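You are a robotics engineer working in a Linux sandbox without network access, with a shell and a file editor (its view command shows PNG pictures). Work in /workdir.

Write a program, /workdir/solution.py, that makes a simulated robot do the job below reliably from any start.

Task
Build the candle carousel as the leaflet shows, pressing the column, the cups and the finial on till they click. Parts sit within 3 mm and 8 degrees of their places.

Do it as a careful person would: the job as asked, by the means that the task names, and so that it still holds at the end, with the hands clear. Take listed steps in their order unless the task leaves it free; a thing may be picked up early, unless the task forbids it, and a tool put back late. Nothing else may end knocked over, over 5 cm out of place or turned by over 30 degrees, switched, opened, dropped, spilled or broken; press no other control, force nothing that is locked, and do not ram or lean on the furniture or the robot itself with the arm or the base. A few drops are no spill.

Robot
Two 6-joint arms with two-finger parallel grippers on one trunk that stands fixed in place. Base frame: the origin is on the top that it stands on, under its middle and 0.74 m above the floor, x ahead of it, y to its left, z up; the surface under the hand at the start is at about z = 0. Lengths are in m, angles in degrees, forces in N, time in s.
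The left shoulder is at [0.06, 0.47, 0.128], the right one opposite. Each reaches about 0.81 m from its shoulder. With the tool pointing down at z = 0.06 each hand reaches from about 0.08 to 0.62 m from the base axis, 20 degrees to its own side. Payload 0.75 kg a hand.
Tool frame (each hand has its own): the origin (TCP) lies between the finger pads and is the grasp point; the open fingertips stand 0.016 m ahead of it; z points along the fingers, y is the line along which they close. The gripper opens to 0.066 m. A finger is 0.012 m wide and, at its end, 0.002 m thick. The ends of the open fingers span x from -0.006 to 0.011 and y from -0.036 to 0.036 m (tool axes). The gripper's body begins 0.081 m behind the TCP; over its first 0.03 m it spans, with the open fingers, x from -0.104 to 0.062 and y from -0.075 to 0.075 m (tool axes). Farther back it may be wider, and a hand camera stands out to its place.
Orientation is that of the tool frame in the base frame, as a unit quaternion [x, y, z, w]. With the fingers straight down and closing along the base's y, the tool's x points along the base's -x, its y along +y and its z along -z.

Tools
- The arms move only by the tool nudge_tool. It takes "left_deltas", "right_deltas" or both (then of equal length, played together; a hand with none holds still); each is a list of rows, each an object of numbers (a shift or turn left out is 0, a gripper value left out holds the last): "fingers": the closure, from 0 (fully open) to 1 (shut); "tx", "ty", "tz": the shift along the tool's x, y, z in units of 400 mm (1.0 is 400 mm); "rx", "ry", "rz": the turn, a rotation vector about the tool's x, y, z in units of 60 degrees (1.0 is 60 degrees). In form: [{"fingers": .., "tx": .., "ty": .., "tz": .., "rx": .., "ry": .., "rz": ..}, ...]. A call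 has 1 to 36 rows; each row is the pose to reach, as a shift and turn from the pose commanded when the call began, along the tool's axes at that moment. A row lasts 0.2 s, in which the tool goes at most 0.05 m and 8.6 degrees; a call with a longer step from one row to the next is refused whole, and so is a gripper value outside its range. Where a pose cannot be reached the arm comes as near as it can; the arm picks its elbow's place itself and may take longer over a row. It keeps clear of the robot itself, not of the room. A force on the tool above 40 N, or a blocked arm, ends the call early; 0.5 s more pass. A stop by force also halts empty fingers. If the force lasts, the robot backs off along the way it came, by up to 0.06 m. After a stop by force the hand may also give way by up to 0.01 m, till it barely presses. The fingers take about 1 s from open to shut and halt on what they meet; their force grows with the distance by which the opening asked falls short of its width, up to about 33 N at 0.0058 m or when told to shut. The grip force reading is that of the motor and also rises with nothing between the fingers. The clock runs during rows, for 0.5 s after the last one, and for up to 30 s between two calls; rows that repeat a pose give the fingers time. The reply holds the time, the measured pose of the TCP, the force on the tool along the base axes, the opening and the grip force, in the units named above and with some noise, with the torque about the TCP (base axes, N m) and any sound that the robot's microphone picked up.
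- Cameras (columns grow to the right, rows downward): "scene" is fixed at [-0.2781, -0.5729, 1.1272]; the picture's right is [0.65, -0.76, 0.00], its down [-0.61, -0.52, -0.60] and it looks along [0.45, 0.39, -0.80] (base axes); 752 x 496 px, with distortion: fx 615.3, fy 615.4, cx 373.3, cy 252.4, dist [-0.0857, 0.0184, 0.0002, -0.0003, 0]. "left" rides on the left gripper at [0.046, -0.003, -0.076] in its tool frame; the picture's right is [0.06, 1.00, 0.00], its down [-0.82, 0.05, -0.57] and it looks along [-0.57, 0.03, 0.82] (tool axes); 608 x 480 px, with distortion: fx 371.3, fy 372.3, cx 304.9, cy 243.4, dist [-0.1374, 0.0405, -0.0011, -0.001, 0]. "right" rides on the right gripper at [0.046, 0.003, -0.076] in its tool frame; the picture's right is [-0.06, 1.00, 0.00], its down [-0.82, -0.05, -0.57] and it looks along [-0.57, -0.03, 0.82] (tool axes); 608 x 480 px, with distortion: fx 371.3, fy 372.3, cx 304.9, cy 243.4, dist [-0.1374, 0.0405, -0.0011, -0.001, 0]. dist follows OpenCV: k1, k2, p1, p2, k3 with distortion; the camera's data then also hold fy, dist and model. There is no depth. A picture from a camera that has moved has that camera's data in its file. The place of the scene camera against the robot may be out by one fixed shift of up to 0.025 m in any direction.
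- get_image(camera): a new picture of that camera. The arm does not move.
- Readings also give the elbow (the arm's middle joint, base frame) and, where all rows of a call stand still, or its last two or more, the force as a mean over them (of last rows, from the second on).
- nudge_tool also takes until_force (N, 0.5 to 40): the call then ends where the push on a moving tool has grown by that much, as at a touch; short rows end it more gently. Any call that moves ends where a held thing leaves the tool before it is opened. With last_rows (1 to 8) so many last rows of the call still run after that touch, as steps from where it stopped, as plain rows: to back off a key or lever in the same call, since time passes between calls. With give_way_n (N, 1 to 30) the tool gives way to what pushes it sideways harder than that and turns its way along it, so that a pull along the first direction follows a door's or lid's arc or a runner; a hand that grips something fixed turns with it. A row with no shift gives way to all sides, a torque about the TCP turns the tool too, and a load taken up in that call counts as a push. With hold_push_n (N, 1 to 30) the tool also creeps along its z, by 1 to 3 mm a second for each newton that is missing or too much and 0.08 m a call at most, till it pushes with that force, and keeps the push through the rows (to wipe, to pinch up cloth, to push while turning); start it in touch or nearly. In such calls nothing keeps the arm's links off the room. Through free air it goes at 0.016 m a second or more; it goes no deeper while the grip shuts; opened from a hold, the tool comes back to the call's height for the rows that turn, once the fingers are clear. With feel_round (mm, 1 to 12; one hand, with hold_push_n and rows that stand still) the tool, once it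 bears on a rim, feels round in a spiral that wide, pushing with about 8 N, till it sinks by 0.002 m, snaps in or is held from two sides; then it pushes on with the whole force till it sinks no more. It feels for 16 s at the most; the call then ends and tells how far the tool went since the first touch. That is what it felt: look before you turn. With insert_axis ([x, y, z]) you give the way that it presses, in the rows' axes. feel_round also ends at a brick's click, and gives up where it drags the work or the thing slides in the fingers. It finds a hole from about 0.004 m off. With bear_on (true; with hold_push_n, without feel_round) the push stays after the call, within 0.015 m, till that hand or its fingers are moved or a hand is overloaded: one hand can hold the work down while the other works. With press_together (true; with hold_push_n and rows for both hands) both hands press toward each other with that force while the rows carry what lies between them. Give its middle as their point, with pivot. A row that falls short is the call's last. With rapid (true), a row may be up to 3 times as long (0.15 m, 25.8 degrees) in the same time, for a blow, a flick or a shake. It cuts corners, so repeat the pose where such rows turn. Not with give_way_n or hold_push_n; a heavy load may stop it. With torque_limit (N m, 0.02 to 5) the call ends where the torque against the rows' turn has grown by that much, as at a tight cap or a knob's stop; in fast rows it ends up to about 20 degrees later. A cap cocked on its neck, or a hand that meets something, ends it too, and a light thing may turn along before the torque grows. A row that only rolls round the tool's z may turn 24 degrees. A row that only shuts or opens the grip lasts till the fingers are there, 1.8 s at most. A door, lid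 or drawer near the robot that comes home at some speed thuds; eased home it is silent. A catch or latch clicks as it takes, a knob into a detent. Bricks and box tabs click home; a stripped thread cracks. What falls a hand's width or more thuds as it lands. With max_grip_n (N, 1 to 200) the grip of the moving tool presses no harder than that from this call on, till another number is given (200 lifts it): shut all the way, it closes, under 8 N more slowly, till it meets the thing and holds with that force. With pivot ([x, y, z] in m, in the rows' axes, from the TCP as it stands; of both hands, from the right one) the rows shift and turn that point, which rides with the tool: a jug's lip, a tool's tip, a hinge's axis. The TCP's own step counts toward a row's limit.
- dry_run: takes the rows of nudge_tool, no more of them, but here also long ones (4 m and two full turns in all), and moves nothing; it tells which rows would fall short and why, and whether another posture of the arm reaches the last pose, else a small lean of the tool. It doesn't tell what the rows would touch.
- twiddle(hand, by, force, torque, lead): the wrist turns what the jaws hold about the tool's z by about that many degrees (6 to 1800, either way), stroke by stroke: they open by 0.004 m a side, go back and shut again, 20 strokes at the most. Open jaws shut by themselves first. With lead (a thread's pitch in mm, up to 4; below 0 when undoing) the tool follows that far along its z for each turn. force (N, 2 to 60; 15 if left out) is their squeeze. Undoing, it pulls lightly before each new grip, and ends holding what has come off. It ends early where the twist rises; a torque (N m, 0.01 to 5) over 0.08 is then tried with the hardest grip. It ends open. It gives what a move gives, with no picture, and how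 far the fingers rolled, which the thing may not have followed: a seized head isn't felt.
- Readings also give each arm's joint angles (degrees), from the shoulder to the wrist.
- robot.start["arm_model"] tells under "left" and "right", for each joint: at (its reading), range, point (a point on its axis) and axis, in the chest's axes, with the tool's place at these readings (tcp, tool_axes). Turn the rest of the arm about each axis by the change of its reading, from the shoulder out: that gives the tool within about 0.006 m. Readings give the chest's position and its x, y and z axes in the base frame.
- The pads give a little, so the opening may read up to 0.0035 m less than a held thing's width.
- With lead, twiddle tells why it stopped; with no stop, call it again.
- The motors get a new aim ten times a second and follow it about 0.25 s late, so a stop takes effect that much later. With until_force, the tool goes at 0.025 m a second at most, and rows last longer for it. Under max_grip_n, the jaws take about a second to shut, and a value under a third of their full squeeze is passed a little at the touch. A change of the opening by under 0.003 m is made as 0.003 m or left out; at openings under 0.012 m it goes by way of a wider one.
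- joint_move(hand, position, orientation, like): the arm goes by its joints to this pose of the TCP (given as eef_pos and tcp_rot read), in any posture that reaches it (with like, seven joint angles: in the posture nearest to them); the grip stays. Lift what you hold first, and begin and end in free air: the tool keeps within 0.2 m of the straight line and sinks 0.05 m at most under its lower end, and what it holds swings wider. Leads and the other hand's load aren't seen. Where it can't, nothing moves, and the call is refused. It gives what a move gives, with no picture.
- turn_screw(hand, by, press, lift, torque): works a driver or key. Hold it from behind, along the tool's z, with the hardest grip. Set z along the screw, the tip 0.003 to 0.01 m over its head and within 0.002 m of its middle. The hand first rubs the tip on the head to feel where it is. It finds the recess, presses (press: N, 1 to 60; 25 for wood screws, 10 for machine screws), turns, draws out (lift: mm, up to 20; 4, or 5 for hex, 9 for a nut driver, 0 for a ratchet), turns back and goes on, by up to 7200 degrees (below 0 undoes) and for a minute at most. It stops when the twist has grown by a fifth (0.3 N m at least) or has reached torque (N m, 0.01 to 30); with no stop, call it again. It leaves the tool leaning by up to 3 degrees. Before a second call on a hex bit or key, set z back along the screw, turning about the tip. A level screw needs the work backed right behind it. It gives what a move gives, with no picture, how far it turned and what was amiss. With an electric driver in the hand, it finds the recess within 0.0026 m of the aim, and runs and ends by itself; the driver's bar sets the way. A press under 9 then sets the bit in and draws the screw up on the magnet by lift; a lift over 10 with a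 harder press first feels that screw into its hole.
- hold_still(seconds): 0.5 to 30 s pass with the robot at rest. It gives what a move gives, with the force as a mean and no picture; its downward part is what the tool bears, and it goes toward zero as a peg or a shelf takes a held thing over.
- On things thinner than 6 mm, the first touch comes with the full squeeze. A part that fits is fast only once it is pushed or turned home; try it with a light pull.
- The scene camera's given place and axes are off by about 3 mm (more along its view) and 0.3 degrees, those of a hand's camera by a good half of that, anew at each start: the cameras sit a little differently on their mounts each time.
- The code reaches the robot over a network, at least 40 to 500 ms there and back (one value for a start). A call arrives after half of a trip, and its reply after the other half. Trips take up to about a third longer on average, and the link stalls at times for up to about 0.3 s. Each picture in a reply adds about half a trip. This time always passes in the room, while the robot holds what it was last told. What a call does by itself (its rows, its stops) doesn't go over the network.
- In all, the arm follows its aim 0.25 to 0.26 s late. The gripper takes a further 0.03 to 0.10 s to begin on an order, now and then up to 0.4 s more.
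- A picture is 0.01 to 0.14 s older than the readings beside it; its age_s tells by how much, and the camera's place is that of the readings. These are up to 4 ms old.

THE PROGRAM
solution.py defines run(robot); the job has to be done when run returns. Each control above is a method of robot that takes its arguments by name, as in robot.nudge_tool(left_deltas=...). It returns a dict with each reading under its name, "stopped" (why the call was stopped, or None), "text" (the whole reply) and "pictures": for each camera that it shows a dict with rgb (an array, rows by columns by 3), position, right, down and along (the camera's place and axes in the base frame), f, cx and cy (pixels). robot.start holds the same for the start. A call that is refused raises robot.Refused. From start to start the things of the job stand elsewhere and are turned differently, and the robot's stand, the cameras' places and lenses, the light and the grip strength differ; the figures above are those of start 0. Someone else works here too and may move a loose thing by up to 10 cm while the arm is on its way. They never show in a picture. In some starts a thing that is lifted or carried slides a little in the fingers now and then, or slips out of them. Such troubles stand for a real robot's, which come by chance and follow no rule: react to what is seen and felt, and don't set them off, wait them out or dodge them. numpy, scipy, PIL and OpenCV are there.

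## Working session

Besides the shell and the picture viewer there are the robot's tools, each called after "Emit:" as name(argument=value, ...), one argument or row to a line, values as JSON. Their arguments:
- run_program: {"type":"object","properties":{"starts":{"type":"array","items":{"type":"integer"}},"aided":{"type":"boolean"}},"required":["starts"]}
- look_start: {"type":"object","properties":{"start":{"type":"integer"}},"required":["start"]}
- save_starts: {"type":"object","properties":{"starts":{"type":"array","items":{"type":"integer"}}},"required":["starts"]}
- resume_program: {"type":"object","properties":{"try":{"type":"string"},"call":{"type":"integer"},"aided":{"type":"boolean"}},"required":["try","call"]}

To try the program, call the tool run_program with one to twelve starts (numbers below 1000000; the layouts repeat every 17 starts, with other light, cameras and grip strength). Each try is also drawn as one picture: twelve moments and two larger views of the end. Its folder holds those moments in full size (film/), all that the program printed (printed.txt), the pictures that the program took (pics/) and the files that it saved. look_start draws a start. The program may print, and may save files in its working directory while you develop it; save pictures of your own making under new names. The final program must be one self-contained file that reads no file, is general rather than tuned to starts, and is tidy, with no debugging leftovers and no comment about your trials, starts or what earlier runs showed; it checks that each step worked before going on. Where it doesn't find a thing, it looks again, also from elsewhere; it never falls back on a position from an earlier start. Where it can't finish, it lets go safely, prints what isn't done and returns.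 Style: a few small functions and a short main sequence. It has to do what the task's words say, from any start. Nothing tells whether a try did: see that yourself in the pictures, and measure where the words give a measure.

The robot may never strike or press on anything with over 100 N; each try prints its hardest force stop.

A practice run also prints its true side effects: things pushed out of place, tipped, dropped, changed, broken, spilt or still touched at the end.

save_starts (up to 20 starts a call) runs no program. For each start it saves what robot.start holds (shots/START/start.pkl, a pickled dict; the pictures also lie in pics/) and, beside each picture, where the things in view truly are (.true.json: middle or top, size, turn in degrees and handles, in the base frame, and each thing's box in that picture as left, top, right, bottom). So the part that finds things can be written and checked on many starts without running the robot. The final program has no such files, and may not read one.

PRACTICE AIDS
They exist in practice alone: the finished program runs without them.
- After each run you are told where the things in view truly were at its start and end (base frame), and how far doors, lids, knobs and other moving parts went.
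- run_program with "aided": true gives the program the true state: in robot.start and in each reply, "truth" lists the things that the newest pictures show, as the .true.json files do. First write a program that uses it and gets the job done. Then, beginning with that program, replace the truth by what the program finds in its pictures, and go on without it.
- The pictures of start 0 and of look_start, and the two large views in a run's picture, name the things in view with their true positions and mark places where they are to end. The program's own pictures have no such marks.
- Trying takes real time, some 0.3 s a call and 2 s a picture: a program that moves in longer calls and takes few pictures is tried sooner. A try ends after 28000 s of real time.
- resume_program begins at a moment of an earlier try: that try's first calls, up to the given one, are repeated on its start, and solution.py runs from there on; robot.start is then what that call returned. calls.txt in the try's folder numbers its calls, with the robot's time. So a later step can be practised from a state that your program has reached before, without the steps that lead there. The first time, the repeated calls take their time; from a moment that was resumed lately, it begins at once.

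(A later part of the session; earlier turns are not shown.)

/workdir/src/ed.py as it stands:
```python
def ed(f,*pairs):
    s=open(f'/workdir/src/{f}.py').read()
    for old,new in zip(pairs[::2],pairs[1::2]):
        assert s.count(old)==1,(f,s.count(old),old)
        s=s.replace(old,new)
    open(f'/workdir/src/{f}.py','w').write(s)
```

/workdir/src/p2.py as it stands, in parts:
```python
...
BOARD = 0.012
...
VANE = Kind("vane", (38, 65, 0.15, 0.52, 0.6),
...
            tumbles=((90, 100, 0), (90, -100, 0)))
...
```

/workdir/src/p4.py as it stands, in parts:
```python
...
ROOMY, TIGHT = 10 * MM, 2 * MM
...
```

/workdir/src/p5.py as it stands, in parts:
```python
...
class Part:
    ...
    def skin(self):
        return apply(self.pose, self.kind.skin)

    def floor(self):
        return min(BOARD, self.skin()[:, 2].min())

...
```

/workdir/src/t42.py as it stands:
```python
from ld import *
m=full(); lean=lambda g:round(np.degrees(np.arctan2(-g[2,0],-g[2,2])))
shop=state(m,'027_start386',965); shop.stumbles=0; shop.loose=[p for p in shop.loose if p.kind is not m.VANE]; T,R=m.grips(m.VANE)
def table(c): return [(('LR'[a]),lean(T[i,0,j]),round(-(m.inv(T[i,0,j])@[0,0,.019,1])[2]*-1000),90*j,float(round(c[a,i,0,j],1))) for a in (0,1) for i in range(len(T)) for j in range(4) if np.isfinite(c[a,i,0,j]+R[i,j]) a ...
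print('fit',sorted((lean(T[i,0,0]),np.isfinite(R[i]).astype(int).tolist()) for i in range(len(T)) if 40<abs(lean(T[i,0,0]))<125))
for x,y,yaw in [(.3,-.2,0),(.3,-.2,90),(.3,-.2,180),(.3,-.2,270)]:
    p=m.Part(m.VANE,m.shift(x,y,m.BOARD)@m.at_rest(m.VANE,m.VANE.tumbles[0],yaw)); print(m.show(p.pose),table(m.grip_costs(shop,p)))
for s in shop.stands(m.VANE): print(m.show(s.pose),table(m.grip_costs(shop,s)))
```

```bash
cd /workdir/src; python - <<'E'
from ed import ed
ed('p5','''    def floor(self):
        return min(BOARD, self.skin()[:, 2].min())
''','''    def floor(self):
        """The height that the fingers have to keep clear of; by a thin vane they may graze the table."""
        return min(BOARD, self.skin()[:, 2].min()) - TIGHT * (self.kind is VANE)
''')
E
OMP_NUM_THREADS=1 python t42.py | tr -d "'," | cut -c1-400 | sed -n 2,5p; OMP_NUM_THREADS=1 timeout 540 python t41.py 027_start386 965 0 24
```

```text
[ 290.5 -239.8   18.5] t90.0@0 y90.0 [(R -75 15 90 1.1) (R -68 15 90 1.2) (R 60 15 270 1.0) (R -60 15 90 1.3) (R 68 15 270 1.0) (R 75 15 270 1.0)]
[ 339.8 -209.5   18.5] t90.0@90 y180.0 [(R -75 15 90 1.0) (R -68 15 90 1.0)]
[ 309.5 -160.2   18.5] t90.0@180 y-90.0 [(R 60 15 270 2.2) (R -60 15 90 2.2)]
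[ 260.2 -190.5   18.5] t90.0@-90 y-0.0 [(R -75 15 90 1.1) (R -68 15 90 1.3) (R 60 15 270 1.5) (R -60 15 90 1.5) (R 68 15 270 1.3) (R 75 15 270 1.1)]
[ 384.7 -190.5   18.5] t90.0@15 y104.8 !no hand can bring a vane to its seat 6s
[118.7 298.7   6.5] t90.0@12 y-77.9 L60(2.3)S[409. 250.]y180 TURN-60 L15(1.0) 13s
[157.6 162.5   6.5] t90.0@-127 y-37.0 L-75(2.1)*[498. 149.]y-167 L60(2.3)S[409. 250.]y-0 TURN-60 L15(1.0) 22s
[191.  207.4   6.5] t90.0@-171 y-80.9 L68(2.5)S[409. 312.]y0 TURN-60 L15(1.0) 10s
[120.3 -87.5   6.5] t90.0@54 y-35.9 !no hand can bring a vane to its seat 3s
[ 306.6 -238.1   18.5] t90.0@33 y122.7 R60(2.3)S[ 412. -227.]y-180 R30(1.2) 8s
[ 401.2 -139.7   18.5] t90.0@-118 y151.9 R75(2.7)S[ 413. -352.]y-0 R30(1.2) 7s
[ 519.7 -120.1   18.5] t90.0@38 y128.0 !no hand can bring a vane to its seat 8s
[522.6 284.9  18.5] t90.0@166 y75.6 L-60(2.2)S[409. 312.]y-180 TURN-60 L15(1.0) 9s
[189.1 211.8   6.5] t90.0@-26 y-116.1 L90(2.1)*[485. 221.]y88 L68(2.5)S[409. 312.]y-180 TURN-60 L15(1.0) 18s
[ 476.4 -347.1   18.5] t90.0@-49 y40.9 R-60(2.2)S[ 413. -352.]y180 R30(1.2) 10s
[ 506.1 -193.4   18.5] t90.0@-10 y-99.9 R105(2.1)*[ 302. -265.]y48 R-60(2.2)S[ 412. -289.]y-0 R30(1.2) 21s
[496.7 275.6  18.5] t90.0@173 y-97.2 L-60(2.8)S[409. 312.]y0 TURN-60 L15(1.0) 13s
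[ 525.9 -262.6   18.5] t90.0@-57 y-147.1 !no hand can bring a vane to its seat 2s
[ 153.  -137.5    6.5] t90.0@155 y64.9 R90(2.1)*[ 267. -199.]y65 R-60(2.2)S[ 412. -289.]y-0 R30(1.2) 13s
[ 314.3 -164.6   18.5] t90.0@87 y-3.0 R-90(2.1)*[ 325. -160.]y-147 R-60(2.2)S[ 412. -289.]y-0 R30(1.2) 16s
[ 446.8 -158.8   18.5] t90.0@45 y-45.2 R105(2.1)*[ 460. -166.]y61 R60(2.3)S[ 412. -227.]y0 R30(1.2) 17s
[ 250.5 -252.8   18.5] t90.0@-125 y-35.1 R-60(5.9)S[ 412. -289.]y180 R30(1.2) 10s
[247.  194.1  18.5] t90.0@-20 y-110.2 L105(2.5)*[484. 226.]y83 L68(2.5)S[409. 312.]y-180 TURN-60 L15(1.0) 16s
[ 506.6 -274.1   18.5] t90.0@137 y-132.9 R-60(2.2)S[ 412. -289.]y180 R30(1.2) 7s
[ 279.7 -116.4   18.5] t90.0@-49 y-139.3 R-60(2.2)S[ 412. -289.]y-0 R30(1.2) 8s
[ 278.8 -175.    18.5] t90.0@-43 y-133.2 R-60(2.2)S[ 412. -289.]y-0 R30(1.2) 8s
[453.2 170.   18.5] t90.0@-15 y-105.0 L90(2.1)*[485. 221.]y88 L68(2.5)S[409. 312.]y-180 TURN-60 L15(1.0) 19s
[231.3 131.1   6.5] t90.0@-103 y167.3 !no hand can bring a vane to its seat 3s
```

```bash
cd /workdir; ls; ls src; wc -l src/p*.py; cat src/mk.py; cat src/x3.py; cat src/dbg.py
```

```text
dev
ins
lsall.py
pics
runs
shots
solution.py
src
st
start0
sy
bak25
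dbg.py
dr.py
e1.py
ed.py
ld.py
mk.py
p1.py
p2.py
p2a.py
p3.py
p3_old.py
p4.py
p5.py
p5_old.py
p5_v2.py
p6.py
p6_v2.py
p7.py
pk.py
plot.py
t1.py
t10.py
t11.py
t12.py
t13.py
t14.py
t15.py
t16.py
t17.py
t18.py
t19.py
t2.py
t20.py
t21.py
t22.py
t23.py
t24.py
t25.py
t26.py
t27.py
t28.py
t29.py
t3.py
t30.py
t31.py
t32.py
t33.py
t34.py
t35.py
t36.py
t37.py
t38.py
t39.py
t4.py
t40.py
t41.py
t42.py
t5.py
t6.py
t7.py
t8.py
t9.py
x1.py
x2.py
x3.py
x4.py
x6.py
x7.py
   319 src/p1.py
    97 src/p2.py
    85 src/p2a.py
   259 src/p3.py
   213 src/p3_old.py
   176 src/p4.py
   336 src/p5.py
   406 src/p5_old.py
   220 src/p5_v2.py
   361 src/p6.py
   252 src/p6_v2.py
   139 src/p7.py
    13 src/pk.py
    11 src/plot.py
  2887 total
import sys,pickle
from ld import *
s=''.join(open(f'/workdir/src/{n}.py').read() for n in ['p1','p2','p3','p4','p5','p6','p7','dbg',sys.argv[1]])
if len(sys.argv)>2:
    d=[e[2] for e in loadlog(sys.argv[2]) if e[1]=='checkpoint' and e[0]==int(sys.argv[3])][0]
    d=with_slots(full(),sys.argv[2],d)
    s=s.replace('RESUME = None','RESUME = '+repr(pickle.dumps(d)),1)
open('/workdir/solution.py','w').write(s); compile(s,'s','exec')
RESUME = None
_run, _take_stock = run, take_stock
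def take_stock(shop):
    global RESUME
    if RESUME: restore(shop, pickle.loads(RESUME)); RESUME = None
    elif shop.built: checkpoint(shop); LOG[-1][2]['setback'] = True
    if not STATE.pop('skip', False): _take_stock(shop); checkpoint(shop)
def run(robot):
    try: _run(Spy(robot))
    except Exception: say(traceback.format_exc()[-900:]); print('CRASH')
    finally: save()


# ---------------------------------------------------------------- dev only
import pickle, time, os, traceback, sys
np.set_printoptions(precision=1, suppress=True, linewidth=220)
LOG = []
STATE = dict(n=0, t=0.0)
def say(*a, draw=None):
    open('say.txt', 'a').write(f"[{STATE['n']} {STATE['t']:.0f}s] " + ' '.join(map(str, a)) + '\n')
    if draw: LOG.append((draw[0].n, 'draw', dict(kind=draw[1].name, pose=draw[2].copy(), text=' '.join(map(str, a[:3]))), None))
def show(T):
    return f"{(T[:3,3]*1000).round(1)} t{tilt(T):.1f}@{heading(T[:,2]):.0f} y{heading(T[:,0]):.1f}"
class Spy:
    def __init__(s, robot):
        s.r = robot; s.start = robot.start
        if not {'left', 'right'} <= set(robot.start.get('pictures', {})):
            fake = dict(position=[0, 0, 0], right=[1, 0, 0], down=[0, 1, 0], along=[0, 0, 1])
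            s.start = {**robot.hold_still(seconds=0.5), 'pictures': dict(left=fake, right=fake)}
        s.Refused = robot.Refused; s.truth = robot.start.get('truth')
    def __getattr__(s, name):
        def f(**kw):
            STATE['n'] += 1
            r = getattr(s.r, name)(**kw)
            if 'time' in r: STATE['t'] = r['time']
            if r.get('truth'): s.truth = r['truth']
            extra = [l for l in r['text'].split('\n') if l and not l.startswith(('time', 'left_', 'right_', 'chest', 'left joints', 'right joints', 'stops so far'))]
            if name != 'get_image' and (extra or r['stopped']): say('NOTE', name, r['stopped'] or '', extra)
            LOG.append((STATE['n'], name, kw, {k: v for k, v in r.items() if k not in ('pictures', 'text', 'arm_model')}))
            return r
        return f
_look = Arm.look
def look(self):
    v = _look(self); v.n = STATE['n']
    LOG.append((STATE['n'], 'view', dict(side=self.side, pose=v.pose.copy(), given=v.given, errors=self.errors.copy(), mount=self.mount, jaws=self.jaws, tool=self.tool(), opening=self.read('opening'), tag=STATE.get('tag')), None))
    return v
Arm.look = look
_send = Arm.send
def send(self, *a, **k):
    _send(self, *a, **k)
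    LOG.append((STATE['n'], 'sent', dict(side=self.side, aim=self.aim.copy(), q=self.joints(), ideal=self.ideal_aim(self.joints()), by=sys._getframe(1).f_code.co_name), None))
Arm.send = send
def save(): pickle.dump(LOG, open('log.pkl', 'wb'))
def checkpoint(shop):
    seats = sum(shop.steps, [])
    d = dict(arms=[{k: v for k, v in a.__dict__.items() if k not in ('robot', 'reply', 'load')} for a in shop.arms], kit=shop.kit, racks=shop.racks, slots=[p.pose for p in shop.slots],
             loose=[(p.kind.name, p.pose) for p in shop.loose], star=shop.star.pose, busy=shop.busy and shop.busy.side,
             built=[(i, p.offset) for i, p in enumerate(seats) if p in shop.built], n=STATE['n'], t=STATE['t'],
             loads=[a.load and (a.load.kind.name, a.load.pose) for a in shop.arms], stumbles=shop.stumbles)
    LOG.append((STATE['n'], 'checkpoint', pickle.loads(pickle.dumps(d)), None)); say('checkpoint'); save()
KINDS = {k.name: k for k in (STAR, SLOT, COLUMN, CUP, CANDLE, HUB, VANE, FINIAL)}
def restore(shop, d):
    for a, s, l in zip(shop.arms, d['arms'], d.get('loads', [None, None])): a.__dict__.update(s); a.rising = a.rising.astype(bool); a.load = l and Part(KINDS[l[0]], l[1])
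    if 'jaws' not in d['arms'][0]: shop.arms[0].jaws = shift(0.00005, 0.00055, 0); shop.arms[1].jaws = shift(0.00146, 0, 0.00058)
    shop.slots = [Part(SLOT, p) for p in d.get('slots', [])]
    shop.kit, shop.racks = d['kit'], d['racks']; shop.star.pose = d['star']; shop.built = [shop.star]
    shop.loose = [Part(KINDS[k], p) for k, p in d['loose']]; shop.busy = {a.side: a for a in shop.arms}.get(d['busy'])
    STATE['n'] = d['n'] + 1; seats = sum(shop.steps, []); shop.stumbles = d.get('stumbles', 0); STATE['skip'] = not d.get('setback')
    for i, off in d['built']: seats[i].offset = seats[i].offset if seats[i].kind is VANE else off; shop.built.append(seats[i])
```

```bash
cd /workdir/src; cat p1.py p2.py
```

```text
"""Builds the candle carousel with two arms, guided by the hand cameras.

Poses are 4x4 matrices in the base frame, lengths are metres, angles degrees.
"""
import contextlib
import copy
import functools
import itertools
from dataclasses import dataclass, field, replace

import cv2
import numpy as np
from scipy.optimize import least_squares, linear_sum_assignment
from scipy.spatial import ConvexHull, cKDTree
from scipy.spatial.transform import Rotation

inv, norm = np.linalg.inv, np.linalg.norm
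MM = 0.001


class Setback(Exception):
    """A step did not work, so things have to be looked at anew."""


# ---------------------------------------------------------------- geometry

def turn(axis, degrees):
    i, j = {"x": (1, 2), "y": (2, 0), "z": (0, 1)}[axis]
    angle = np.radians(degrees)
    pose = np.zeros(np.shape(angle) + (4, 4)) + np.eye(4)
    pose[..., i, i] = pose[..., j, j] = np.cos(angle)
    pose[..., j, i], pose[..., i, j] = np.sin(angle), -np.sin(angle)
    return pose


def shift(x=0.0, y=0.0, z=0.0):
    pose = np.eye(4)
    pose[:3, 3] = x, y, z
    return pose


def motion(six):
    """Pose from a shift and a rotation vector."""
    pose = shift(*six[:3])
    pose[:3, :3] = Rotation.from_rotvec(six[3:], degrees=True).as_matrix()
    return pose


def rotation_vector(pose):
    return Rotation.from_matrix(pose[..., :3, :3]).as_rotvec(degrees=True)


def apply(pose, points):
    return np.asarray(points) @ np.swapaxes(pose[..., :3, :3], -1, -2) + pose[..., None, :3, 3]


def placed(pose, pieces):
    return [apply(pose, piece) for piece in pieces]


def heading(vector):
    return np.degrees(np.arctan2(vector[1], vector[0]))


def wrap(angle, period=360):
    return (angle + period / 2) % period - period / 2


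def tilt(pose):
    return np.degrees(np.arccos(np.clip(pose[2, 2], -1, 1)))


def ring(radius, z, count, first=0):
    angles = np.radians(first + np.arange(count) * 360 / count)
    return np.c_[radius * np.cos(angles), radius * np.sin(angles), np.full(count, z)]


def pointing_down(azimuth, lean):
    """Tool axes with the fingers down, their tips swung toward the azimuth by lean."""
    return turn("z", azimuth) @ turn("y", 180 - lean)


# -------------------------------------------------------------------- arms

ELBOW, FOREARM, HAND = np.array([0.05955, 0, 0.3]), 0.3, 0.1997
JOINT_RANGE = np.array([[-100, -85, 24, -150, 12, -170], [100, 66, 165, 150, 121, 170]])
JOINT_SAG = np.array([0, 0.15, 0.17, 0.75, 0.25, 0])            # degrees per N m of own weight
JOINT_PLAY = np.array([0.3, 0.72, 0.5, 0.12, 0.08, 0.26])       # lag by friction, degrees
JOINT_GIVE = np.array([1.3, 0.22, 0.25, 1.1, 0.37, 1.5])        # degrees per N m of outer load
TRIM_GAIN = np.repeat([0.5, 0.25], 3)                           # share of a miss that is taken for a lasting one
ERROR_SPREAD = np.repeat([3, 0.5, 10 * MM, 0.5, 1.5 * MM, 0.2], [6, 6, 3, 3, 3, 3])


def link_frames(sign, joints):
    """Frames of the six joints and of the tool, from the shoulder."""
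    links = [np.eye(4), np.eye(4), shift(*ELBOW), shift(z=FOREARM), np.eye(4), np.eye(4)]
    frames = [np.eye(4)]
    for link, axis, angle in zip(links, "zyyzyz", np.moveaxis(joints, -1, 0)):
        frames.append(frames[-1] @ link @ turn(axis, angle * sign if axis == "z" else angle))
    return np.stack(frames[1:] + [frames[-1] @ shift(z=HAND)], -3)


def joint_angles(sign, tool):
    """Joint angles that bring the tool to a pose seen from the shoulder; NaN out of reach."""
    x, y, z = np.moveaxis(tool[..., :3, 3] - HAND * tool[..., :3, 2], -1, 0)
    upper, crook = norm(ELBOW), np.arctan2(ELBOW[0], ELBOW[2])
    cosine = (x * x + y * y + z * z - upper ** 2 - FOREARM ** 2) / (2 * upper * FOREARM)
    bend = np.arccos(np.where(abs(cosine) < 1, cosine, np.nan))
    rise = np.arctan2(np.hypot(x, y), z) - np.arctan2(FOREARM * np.sin(bend), upper + FOREARM * cosine)
    waist, shoulder, elbow = np.degrees([np.arctan2(y, x), rise - crook, bend + crook])
    wrist = turn("y", -shoulder - elbow) @ turn("z", -waist) @ tool
    roll = np.degrees(np.arctan2(wrist[..., 1, 2], wrist[..., 0, 2]))
    pitch = np.degrees(np.arccos(np.clip(wrist[..., 2, 2], -1, 1)))
    spin = np.degrees(np.arctan2(wrist[..., 2, 1], -wrist[..., 2, 0]))
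    return np.stack([sign * waist, shoulder, elbow, sign * roll, pitch, sign * spin], -1)


def joint_axes(sign, frames):
    return np.where(np.array([1, 0, 0, 1, 0, 1])[:, None], sign * frames[..., :6, :3, 2], frames[..., :6, :3, 1])


def jacobian(sign, frames, point):
    """How far a point that rides on the tool moves per radian of each joint (6 x 3)."""
    return np.cross(joint_axes(sign, frames), point[..., None, :] - frames[..., :6, :3, 3])


def weight_torque(sign, joints):
    frames = link_frames(sign, joints)
    masses = [(1, ELBOW / 2), (2, [0, 0, FOREARM / 2]), (6, [-0.02, 0, -0.11])]
    return sum(-0.8 * 9.81 * (np.arange(6) <= link)
               * jacobian(sign, frames, apply(frames[..., link, :, :], [centre])[..., 0, :])[..., 2]
               for link, centre in masses)


def in_range(joints, leeway=0):
    return np.all((joints >= JOINT_RANGE[0] - leeway) & (joints <= JOINT_RANGE[1] + leeway), -1)


def subdivide(waypoints, step):
    legs = [np.linspace(a, b, int(abs(b - a).max() / step) + 2)[1:] for a, b in zip(waypoints, waypoints[1:])]
    return np.concatenate([waypoints[:1]] + legs)


def camera_pose(picture):
    pose = shift(*picture["position"])
    pose[:3, :3] = Rotation.from_matrix(np.transpose([picture[k] for k in ("right", "down", "along")])).as_matrix()
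    return pose


class Arm:
    """One arm, moved and read in true poses: its calibration, sag and friction are allowed for."""

    def __init__(self, robot, side):
        self.robot, self.side, self.reply = robot, side, robot.start
        self.sign = -1 if side == "left" else 1
        self.shoulder = shift(0.06, -0.47 * self.sign, 0.128)
        self.zero = np.zeros(3)                     # how far the position readings are off the camera's given places
        self.mount = inv(self.read_pose()) @ camera_pose(robot.start["pictures"][side])
        self.errors = np.zeros(len(ERROR_SPREAD))   # joint offsets, joint give, base pose, camera pose
        self.jaws = np.eye(4)                       # the fingers' true frame on the wrist's tool frame
        self.trim, self.rising = np.zeros(6), np.zeros(6, bool)
        self.load, self.clicked = None, False       # the part in the hand, posed in the tool frame
        self.aim, self.aim_known = self.read_joints(self.read_pose()), False

    def read(self, name):
        return self.reply[f"{self.side}_{name}"]

    def read_pose(self):
        rotation = Rotation.from_quat(self.read("tcp_rot")).as_rotvec(degrees=True)
        return motion(np.r_[self.read("eef_pos") - self.zero, rotation])

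    def align(self, views):
        """Tells the camera's mount from the readings' fixed shift, by views with the hand turned many ways."""
        reads, cameras = np.array([view.read for view in views]), np.array([view.given for view in views])
        terms = np.c_[reads[:, :3, :3].reshape(-1, 3), np.tile(np.eye(3), (len(views), 1))]
        shifts = np.linalg.lstsq(terms, (cameras - reads)[:, :3, 3].ravel(), rcond=None)[0]
        self.mount = motion(np.r_[shifts[:3], rotation_vector(inv(reads) @ cameras).mean(0)])
        self.zero, self.aim_known = self.zero - shifts[3:], False

    def read_joints(self, read_pose):
        return joint_angles(self.sign, inv(self.shoulder) @ read_pose)

    def misreading(self, joints):
        return self.errors[:6] + self.errors[6:12] * weight_torque(self.sign, joints)

    def base(self):
        return self.shoulder @ motion(self.errors[12:18])

    def frames(self, joints):
        frames = self.base() @ link_frames(self.sign, joints)
        frames[..., -1, :, :] = frames[..., -1, :, :] @ self.jaws
        return frames

    def solve(self, tool):
        return joint_angles(self.sign, inv(self.base()) @ tool @ inv(self.jaws))

    def reach(self, tools):
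        joints = self.solve(tools)
        if not in_range(joints, 3).all():
            raise Setback(f"the {self.side} arm does not reach that far")
        return joints

    def joints(self):
        read = self.read_joints(self.read_pose())
        return read + self.misreading(read)

    def tool(self):
        return self.frames(self.joints())[-1]

    def lens(self):
        """The camera's pose on the tool."""
        return inv(self.jaws) @ motion(self.errors[18:]) @ self.mount

    def true_camera(self, given):
        read = self.read_joints(given @ inv(self.mount))
        return self.frames(read + self.misreading(read))[..., -1, :, :] @ self.lens()

    def ideal_aim(self, joints):
        """What a frictionless arm would have to be told to stand at these joint angles."""
        read = joints - self.misreading(joints - self.misreading(joints))
        return read - JOINT_SAG * weight_torque(self.sign, read)

    def call(self, rows, **options):
        self.reply = self.robot.nudge_tool(**{self.side + "_deltas": rows}, **options)
        self.clicked |= "snap" in self.reply["text"] or "click" in self.reply["text"]
        if self.reply["stopped"] or "out of reach" in self.reply["text"]:
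            self.aim, self.aim_known = self.ideal_aim(self.joints()), False
            raise Setback(f"the {self.side} arm fell short: {self.reply['stopped'] or 'out of reach'}")

    def send(self, aims, pace=1.0, rest=0):
        """Plays a path of aimed joint angles as rows."""
        aims = subdivide(np.vstack([self.aim, aims]), 0.5)
        poses = link_frames(self.sign, aims)[:, -1]
        steps = inv(poses[:-1]) @ poses[1:]
        length = np.maximum(norm(steps[:, :3, 3], axis=1) / 0.036, norm(rotation_vector(steps), axis=1) / 6)
        marks = [*np.flatnonzero(np.diff(np.r_[0, np.cumsum(length / pace) // 1])[:-1]) + 1] + [-1] * (1 + rest)
        for first in range(0, len(marks), 16):
            chunk = marks[first:first + 16]
            deltas = inv(link_frames(self.sign, self.aim)[-1]) @ poses[chunk]
            rows = np.c_[deltas[:, :3, 3] / 0.4, rotation_vector(deltas) / 60].tolist()
            self.call([dict(zip(("tx", "ty", "tz", "rx", "ry", "rz"), row)) for row in rows])
            self.aim = aims[chunk[-1]]

    def follow(self, path, pace=1.0, rest=0):
        """Moves through true joint angles, leading each joint by its friction lag."""
        lags = []
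        for step in np.diff(np.vstack([self.joints(), path]), axis=0):
            self.rising = np.where(abs(step) > 0.02, step > 0, self.rising)
            lags.append(np.where(self.rising, JOINT_PLAY, -JOINT_PLAY) + self.trim)
        self.send(self.ideal_aim(np.array(path)) + lags, pace, rest)

    def glide(self, goal, pace=0.5):
        """Moves the tool straight to a pose."""
        start = self.tool()
        change = np.r_[(inv(start) @ goal)[:3, 3], rotation_vector(inv(start) @ goal)]
        shares = np.linspace(0, 1, int(norm(change[:3]) / 0.01) + 2)[1:]
        self.follow(self.reach(start @ np.array([motion(share * change) for share in shares])), pace, rest=1)

    def correct(self, goal, point):
        """One step toward a tool pose; the stiffly running joints move only as far as this point needs them."""
        joints = self.joints()
        frames, wanted = self.frames(joints), self.reach(goal) - joints
        effect = np.c_[np.radians(jacobian(self.sign, frames, apply(frames[-1], [point])[0])) * [1, 1, 0.4] / MM,
                       0.4 * joint_axes(self.sign, frames)]
        options = []
        for moving in (np.array(big + (True,) * 3) for big in itertools.product((False, True), repeat=3)):
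            steps = np.linalg.lstsq(effect.T * moving, wanted @ effect, rcond=1e-3)[0] * moving
            doubt = moving * np.where((steps > 0) == self.rising, 0.08, 0.16) * norm(effect, axis=1)
            options.append((norm(np.r_[(wanted - steps) @ effect, doubt[:3]]), moving, steps))
        _, moving, steps = min(options, key=lambda option: option[0])
        self.rising = np.where(moving, steps > 0, self.rising)
        lead = np.where(self.rising, JOINT_PLAY, -JOINT_PLAY) * np.where(moving, 0.8, 0.3)
        self.send(self.ideal_aim(joints + steps) + lead + self.trim, rest=1)
        self.trim = np.clip(self.trim + moving * TRIM_GAIN * (joints + steps - self.joints()), -0.6, 0.6)

    def settle(self, goal, point=(0, 0, 0), within=0.6 * MM):
        """Corrects till this point of the tool stands where the goal puts it."""
        for attempt in range(8):
            miss = (apply(goal, [point]) - apply(self.tool(), [point]))[0]
            askew = norm(rotation_vector(inv(self.tool()) @ goal))
            if norm(miss * [1, 1, 0.3]) < within * (1 + attempt / 8) and askew < 1.6:
                return
            self.correct(goal, point)

    def plunger(self, point):
        """Gives a function that sinks the tool from here, steers this point of it aside and bears down on it."""
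        joints, tool = self.joints(), self.tool()
        frames = self.frames(joints)
        levers, axes = jacobian(self.sign, frames, apply(tool, [point])[0]), joint_axes(self.sign, frames)
        slope = np.degrees(np.linalg.solve(np.c_[levers, axes].T, [0, 0, -1, 0, 0, 0]))
        willing = np.r_[np.clip(abs(slope[:3]) / 100, 0.1, 1), 1, 1, 1]
        steer = np.degrees(np.linalg.pinv(np.c_[levers, 0.02 * axes].T * willing, 0.06)[:, :2].T * willing)
        start = self.ideal_aim(joints) + np.clip(slope / 100, -0.8, 0.8) * JOINT_PLAY + self.trim
        self.rising = slope > 0

        def plunge(depth, aside=(0, 0), force=0):
            self.send(start + slope * depth + aside @ steer - JOINT_GIVE * levers[:, 2] * force, 0.3, rest=1)
        return plunge

    def relax(self):
        """Takes the push off the tool."""
        self.send(self.ideal_aim(self.joints()) + self.trim, 0.3)

    def resume_aim(self):
        """Ties the aim to a known pose again; the hand has to be in free air."""
        if not self.aim_known:
            aim = self.ideal_aim(self.joints())
            pose = self.shoulder @ link_frames(self.sign, aim)[-1]
            self.reply = self.robot.joint_move(
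                hand=self.side, position=(pose[:3, 3] + self.zero).tolist(), like=np.insert(aim, 2, 0).tolist(),
                orientation=Rotation.from_matrix(pose[:3, :3]).as_quat().tolist())
            self.aim, self.aim_known = aim, True

    def set_opening(self, width, **options):
        self.call([{"fingers": float(np.clip(1 - width / 0.066, 0, 1))}] * 2, **options)

    def look(self):
        picture = self.robot.get_image(camera=self.side)["pictures"][self.side]
        return View(picture, self)


# ------------------------------------------------------------------ shapes

def box(xs, ys, zs):
    """Corners of a box given in millimetres."""
    return np.array(list(itertools.product(xs, ys, zs))) * MM


def lathe(*profile):
    """Convex pieces of a turned part given as (height, radius) in millimetres."""
    rings = [ring(radius * MM, height * MM, 32) for height, radius in profile]
    return [np.r_[low, high] for low, high in zip(rings, rings[1:])]


def skin(pieces, pitch):
    """Points spread over the faces of convex pieces."""
    points = []
    for piece in pieces:
        for corners in piece[ConvexHull(piece, qhull_options="QJ").simplices]:
            count = int(norm(corners - np.roll(corners, 1, 0), axis=1).max() / pitch) + 1
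            shares = [(a, b, count - a - b) for a in range(count + 1) for b in range(count + 1 - a)]
            points.append(np.array(shares) @ corners / count)
    points = np.concatenate(pieces + points)
    return points[np.unique((points / pitch).round(), axis=0, return_index=True)[1]]


FINGER = np.r_[box((-3, 8.5), (0, 2), (16,)), box((-22, 28), (2, 26), (-46,)), box((-17, 23), (2, 30), (-72,))]
FINGERTIPS = box((8.2,), (33, -33), (16,))
FINGER_SKIN = np.r_[FINGER, skin([FINGER], 5 * MM)]
HAND_SKIN = skin([box((-18, 22), (-75, 75), (-98, -72)), box((-36, 18), (-25, 25), (-135, -85)),
                  np.r_[box((-104,), (-28, 28), (-96,)), box((-114,), (-28, 28), (-119,)),
                        box((-70, -36), (-28, 28), (-141, -110))],
                  box((22, 62), (-12, 12), (-95, -70)), box((-33, 33), (-35, 35), (-230, -130))], 12 * MM)
FOREARM_SKIN = skin([box((-32, 32), (-35, 35), (-40, 330))], 16 * MM)


def both_fingers(points, opening):
    return [(points + [0, opening / 2, 0]) * [1, side, 1] for side in (1, -1)]


def patch(radius, height):
    return ring(radius * MM, height * MM, 24)


def lying(*tilts):
    return tuple((lean, 0, 0) for lean in tilts)


@dataclass(eq=False)
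class Kind:
    """What one kind of part looks like, in a frame at the middle of its seat with z up."""
    name: str
    colour: tuple                                   # hue, saturation and brightness ranges
    body: list                                      # convex pieces of that colour
    trim: list = field(default_factory=list)        # convex pieces of other colours
    bright: list = field(default_factory=list)      # flat patches that show brighter than their rim
    dark: list = field(default_factory=list)        # flat patches that show darker than their rim
    period: float = 0                               # turn after which it looks the same; 0 if round
    rests: tuple = ((0, 0, 0),)                     # tilt, spin and height of the ways in which the kit holds it
    tumbles: tuple = ()                             # the same for all ways in which it can lie on a flat top

    def __post_init__(self):
        self.pieces = self.body + self.trim
        self.corners, self.skin = np.concatenate(self.pieces), skin(self.pieces, 6 * MM)
        self.middle = (np.concatenate(self.body).min(0) + np.concatenate(self.body).max(0)) / 2


BOARD = 0.012
PIN_TOPS = np.r_[[[0, 0, 0.036]], ring(0.084, 0.030, 5)]
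HUB_HOLES = [turn("z", 30 + 60 * k) @ shift(0.031, 0, 0.018) for k in range(6)]
PEG_HOLE = box((-3.6, 3.6), (-3.6, 3.6), (-1.5, -1.6))
WALNUT = (10, 27, 0.4, 1, 0.12)
STAR_POINT = np.concatenate([box((x,), (-y, y), (21,)) for x, y in [(0, 0), (50.1, 36.4), (107, 14.8), (113.8, 5.9)]])
BLADE = np.concatenate([box((x,), (-y, y), (-0.7, 0.7))
                        for x, y in [(5.6, 6.2), (74.9, 22.3), (80.5, 19.7), (84.7, 10.7), (86.5, 3.6)]])

STAR = Kind("star base", WALNUT, [apply(turn("z", 72 * k), STAR_POINT) for k in range(5)],
            bright=[patch(4 if k == 0 else 3, 0) + top for k, top in enumerate(PIN_TOPS)], period=72)
COLUMN = Kind("column", (25, 41, 0.42, 0.85, 0.3),
              lathe((0, 21), (9.7, 21), (16, 15), (26.3, 9.2), (49.8, 12.5), (85.5, 8.5), (133.7, 8.5),
                    (139.4, 10.4), (146.2, 5.4)),
              lathe((146.2, 1.5), (175.8, 1.5), (180, 0.3)), rests=lying(94.4), tumbles=lying(94.4, 0))
CUP = Kind("cup", (15, 65, 0.55, 1, 0.2),
           lathe((0, 10.9), (12, 10.9)) + lathe((12, 19), (13.5, 19)) + lathe((13.5, 10.3), (29, 10.3)),
           dark=[patch(8.4, 29)], rests=lying(0, 58), tumbles=lying(0, 58, 119, 180))
CANDLE = Kind("candle", (-12, 9, 0.5, 1, 0.25), lathe((0, 7), (62, 7), (70, 2)), lathe((70, 1), (78, 1)),
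              rests=((0, 0, 0.008),), tumbles=lying(90, 0))
HUB = Kind("hub", WALNUT, lathe((0, 41.7), (17, 41.7)) + lathe((17, 9), (34, 9)), lathe((34, 3), (42, 3)),
           bright=[patch(3, 42)], dark=[apply(hole, PEG_HOLE) for hole in HUB_HOLES], period=60, tumbles=lying(0, 147))
VANE = Kind("vane", (38, 65, 0.15, 0.52, 0.6),
            [box((-5.6, 5.6), (-5.6, 5.6), (0, 23.1)), apply(shift(z=0.0076) @ turn("x", 30), BLADE)],
            [box((-3.25, 3.25), (-3.25, 3.25), (-16, 0))], period=360, rests=((0, 0, 0.011),),
            tumbles=((90, 100, 0), (90, -100, 0)))
SLOT = Kind("rack slot", VANE.colour, [PEG_HOLE], dark=[PEG_HOLE], period=90)
FINIAL = Kind("finial", (41, 62, 0.5, 1, 0.5), lathe((0, 8.9), (9.1, 9), (16.1, 11), (20.4, 10.7), (43.3, 1.2)),
              rests=lying(82.6), tumbles=lying(82.6, 0, 112.5))
```

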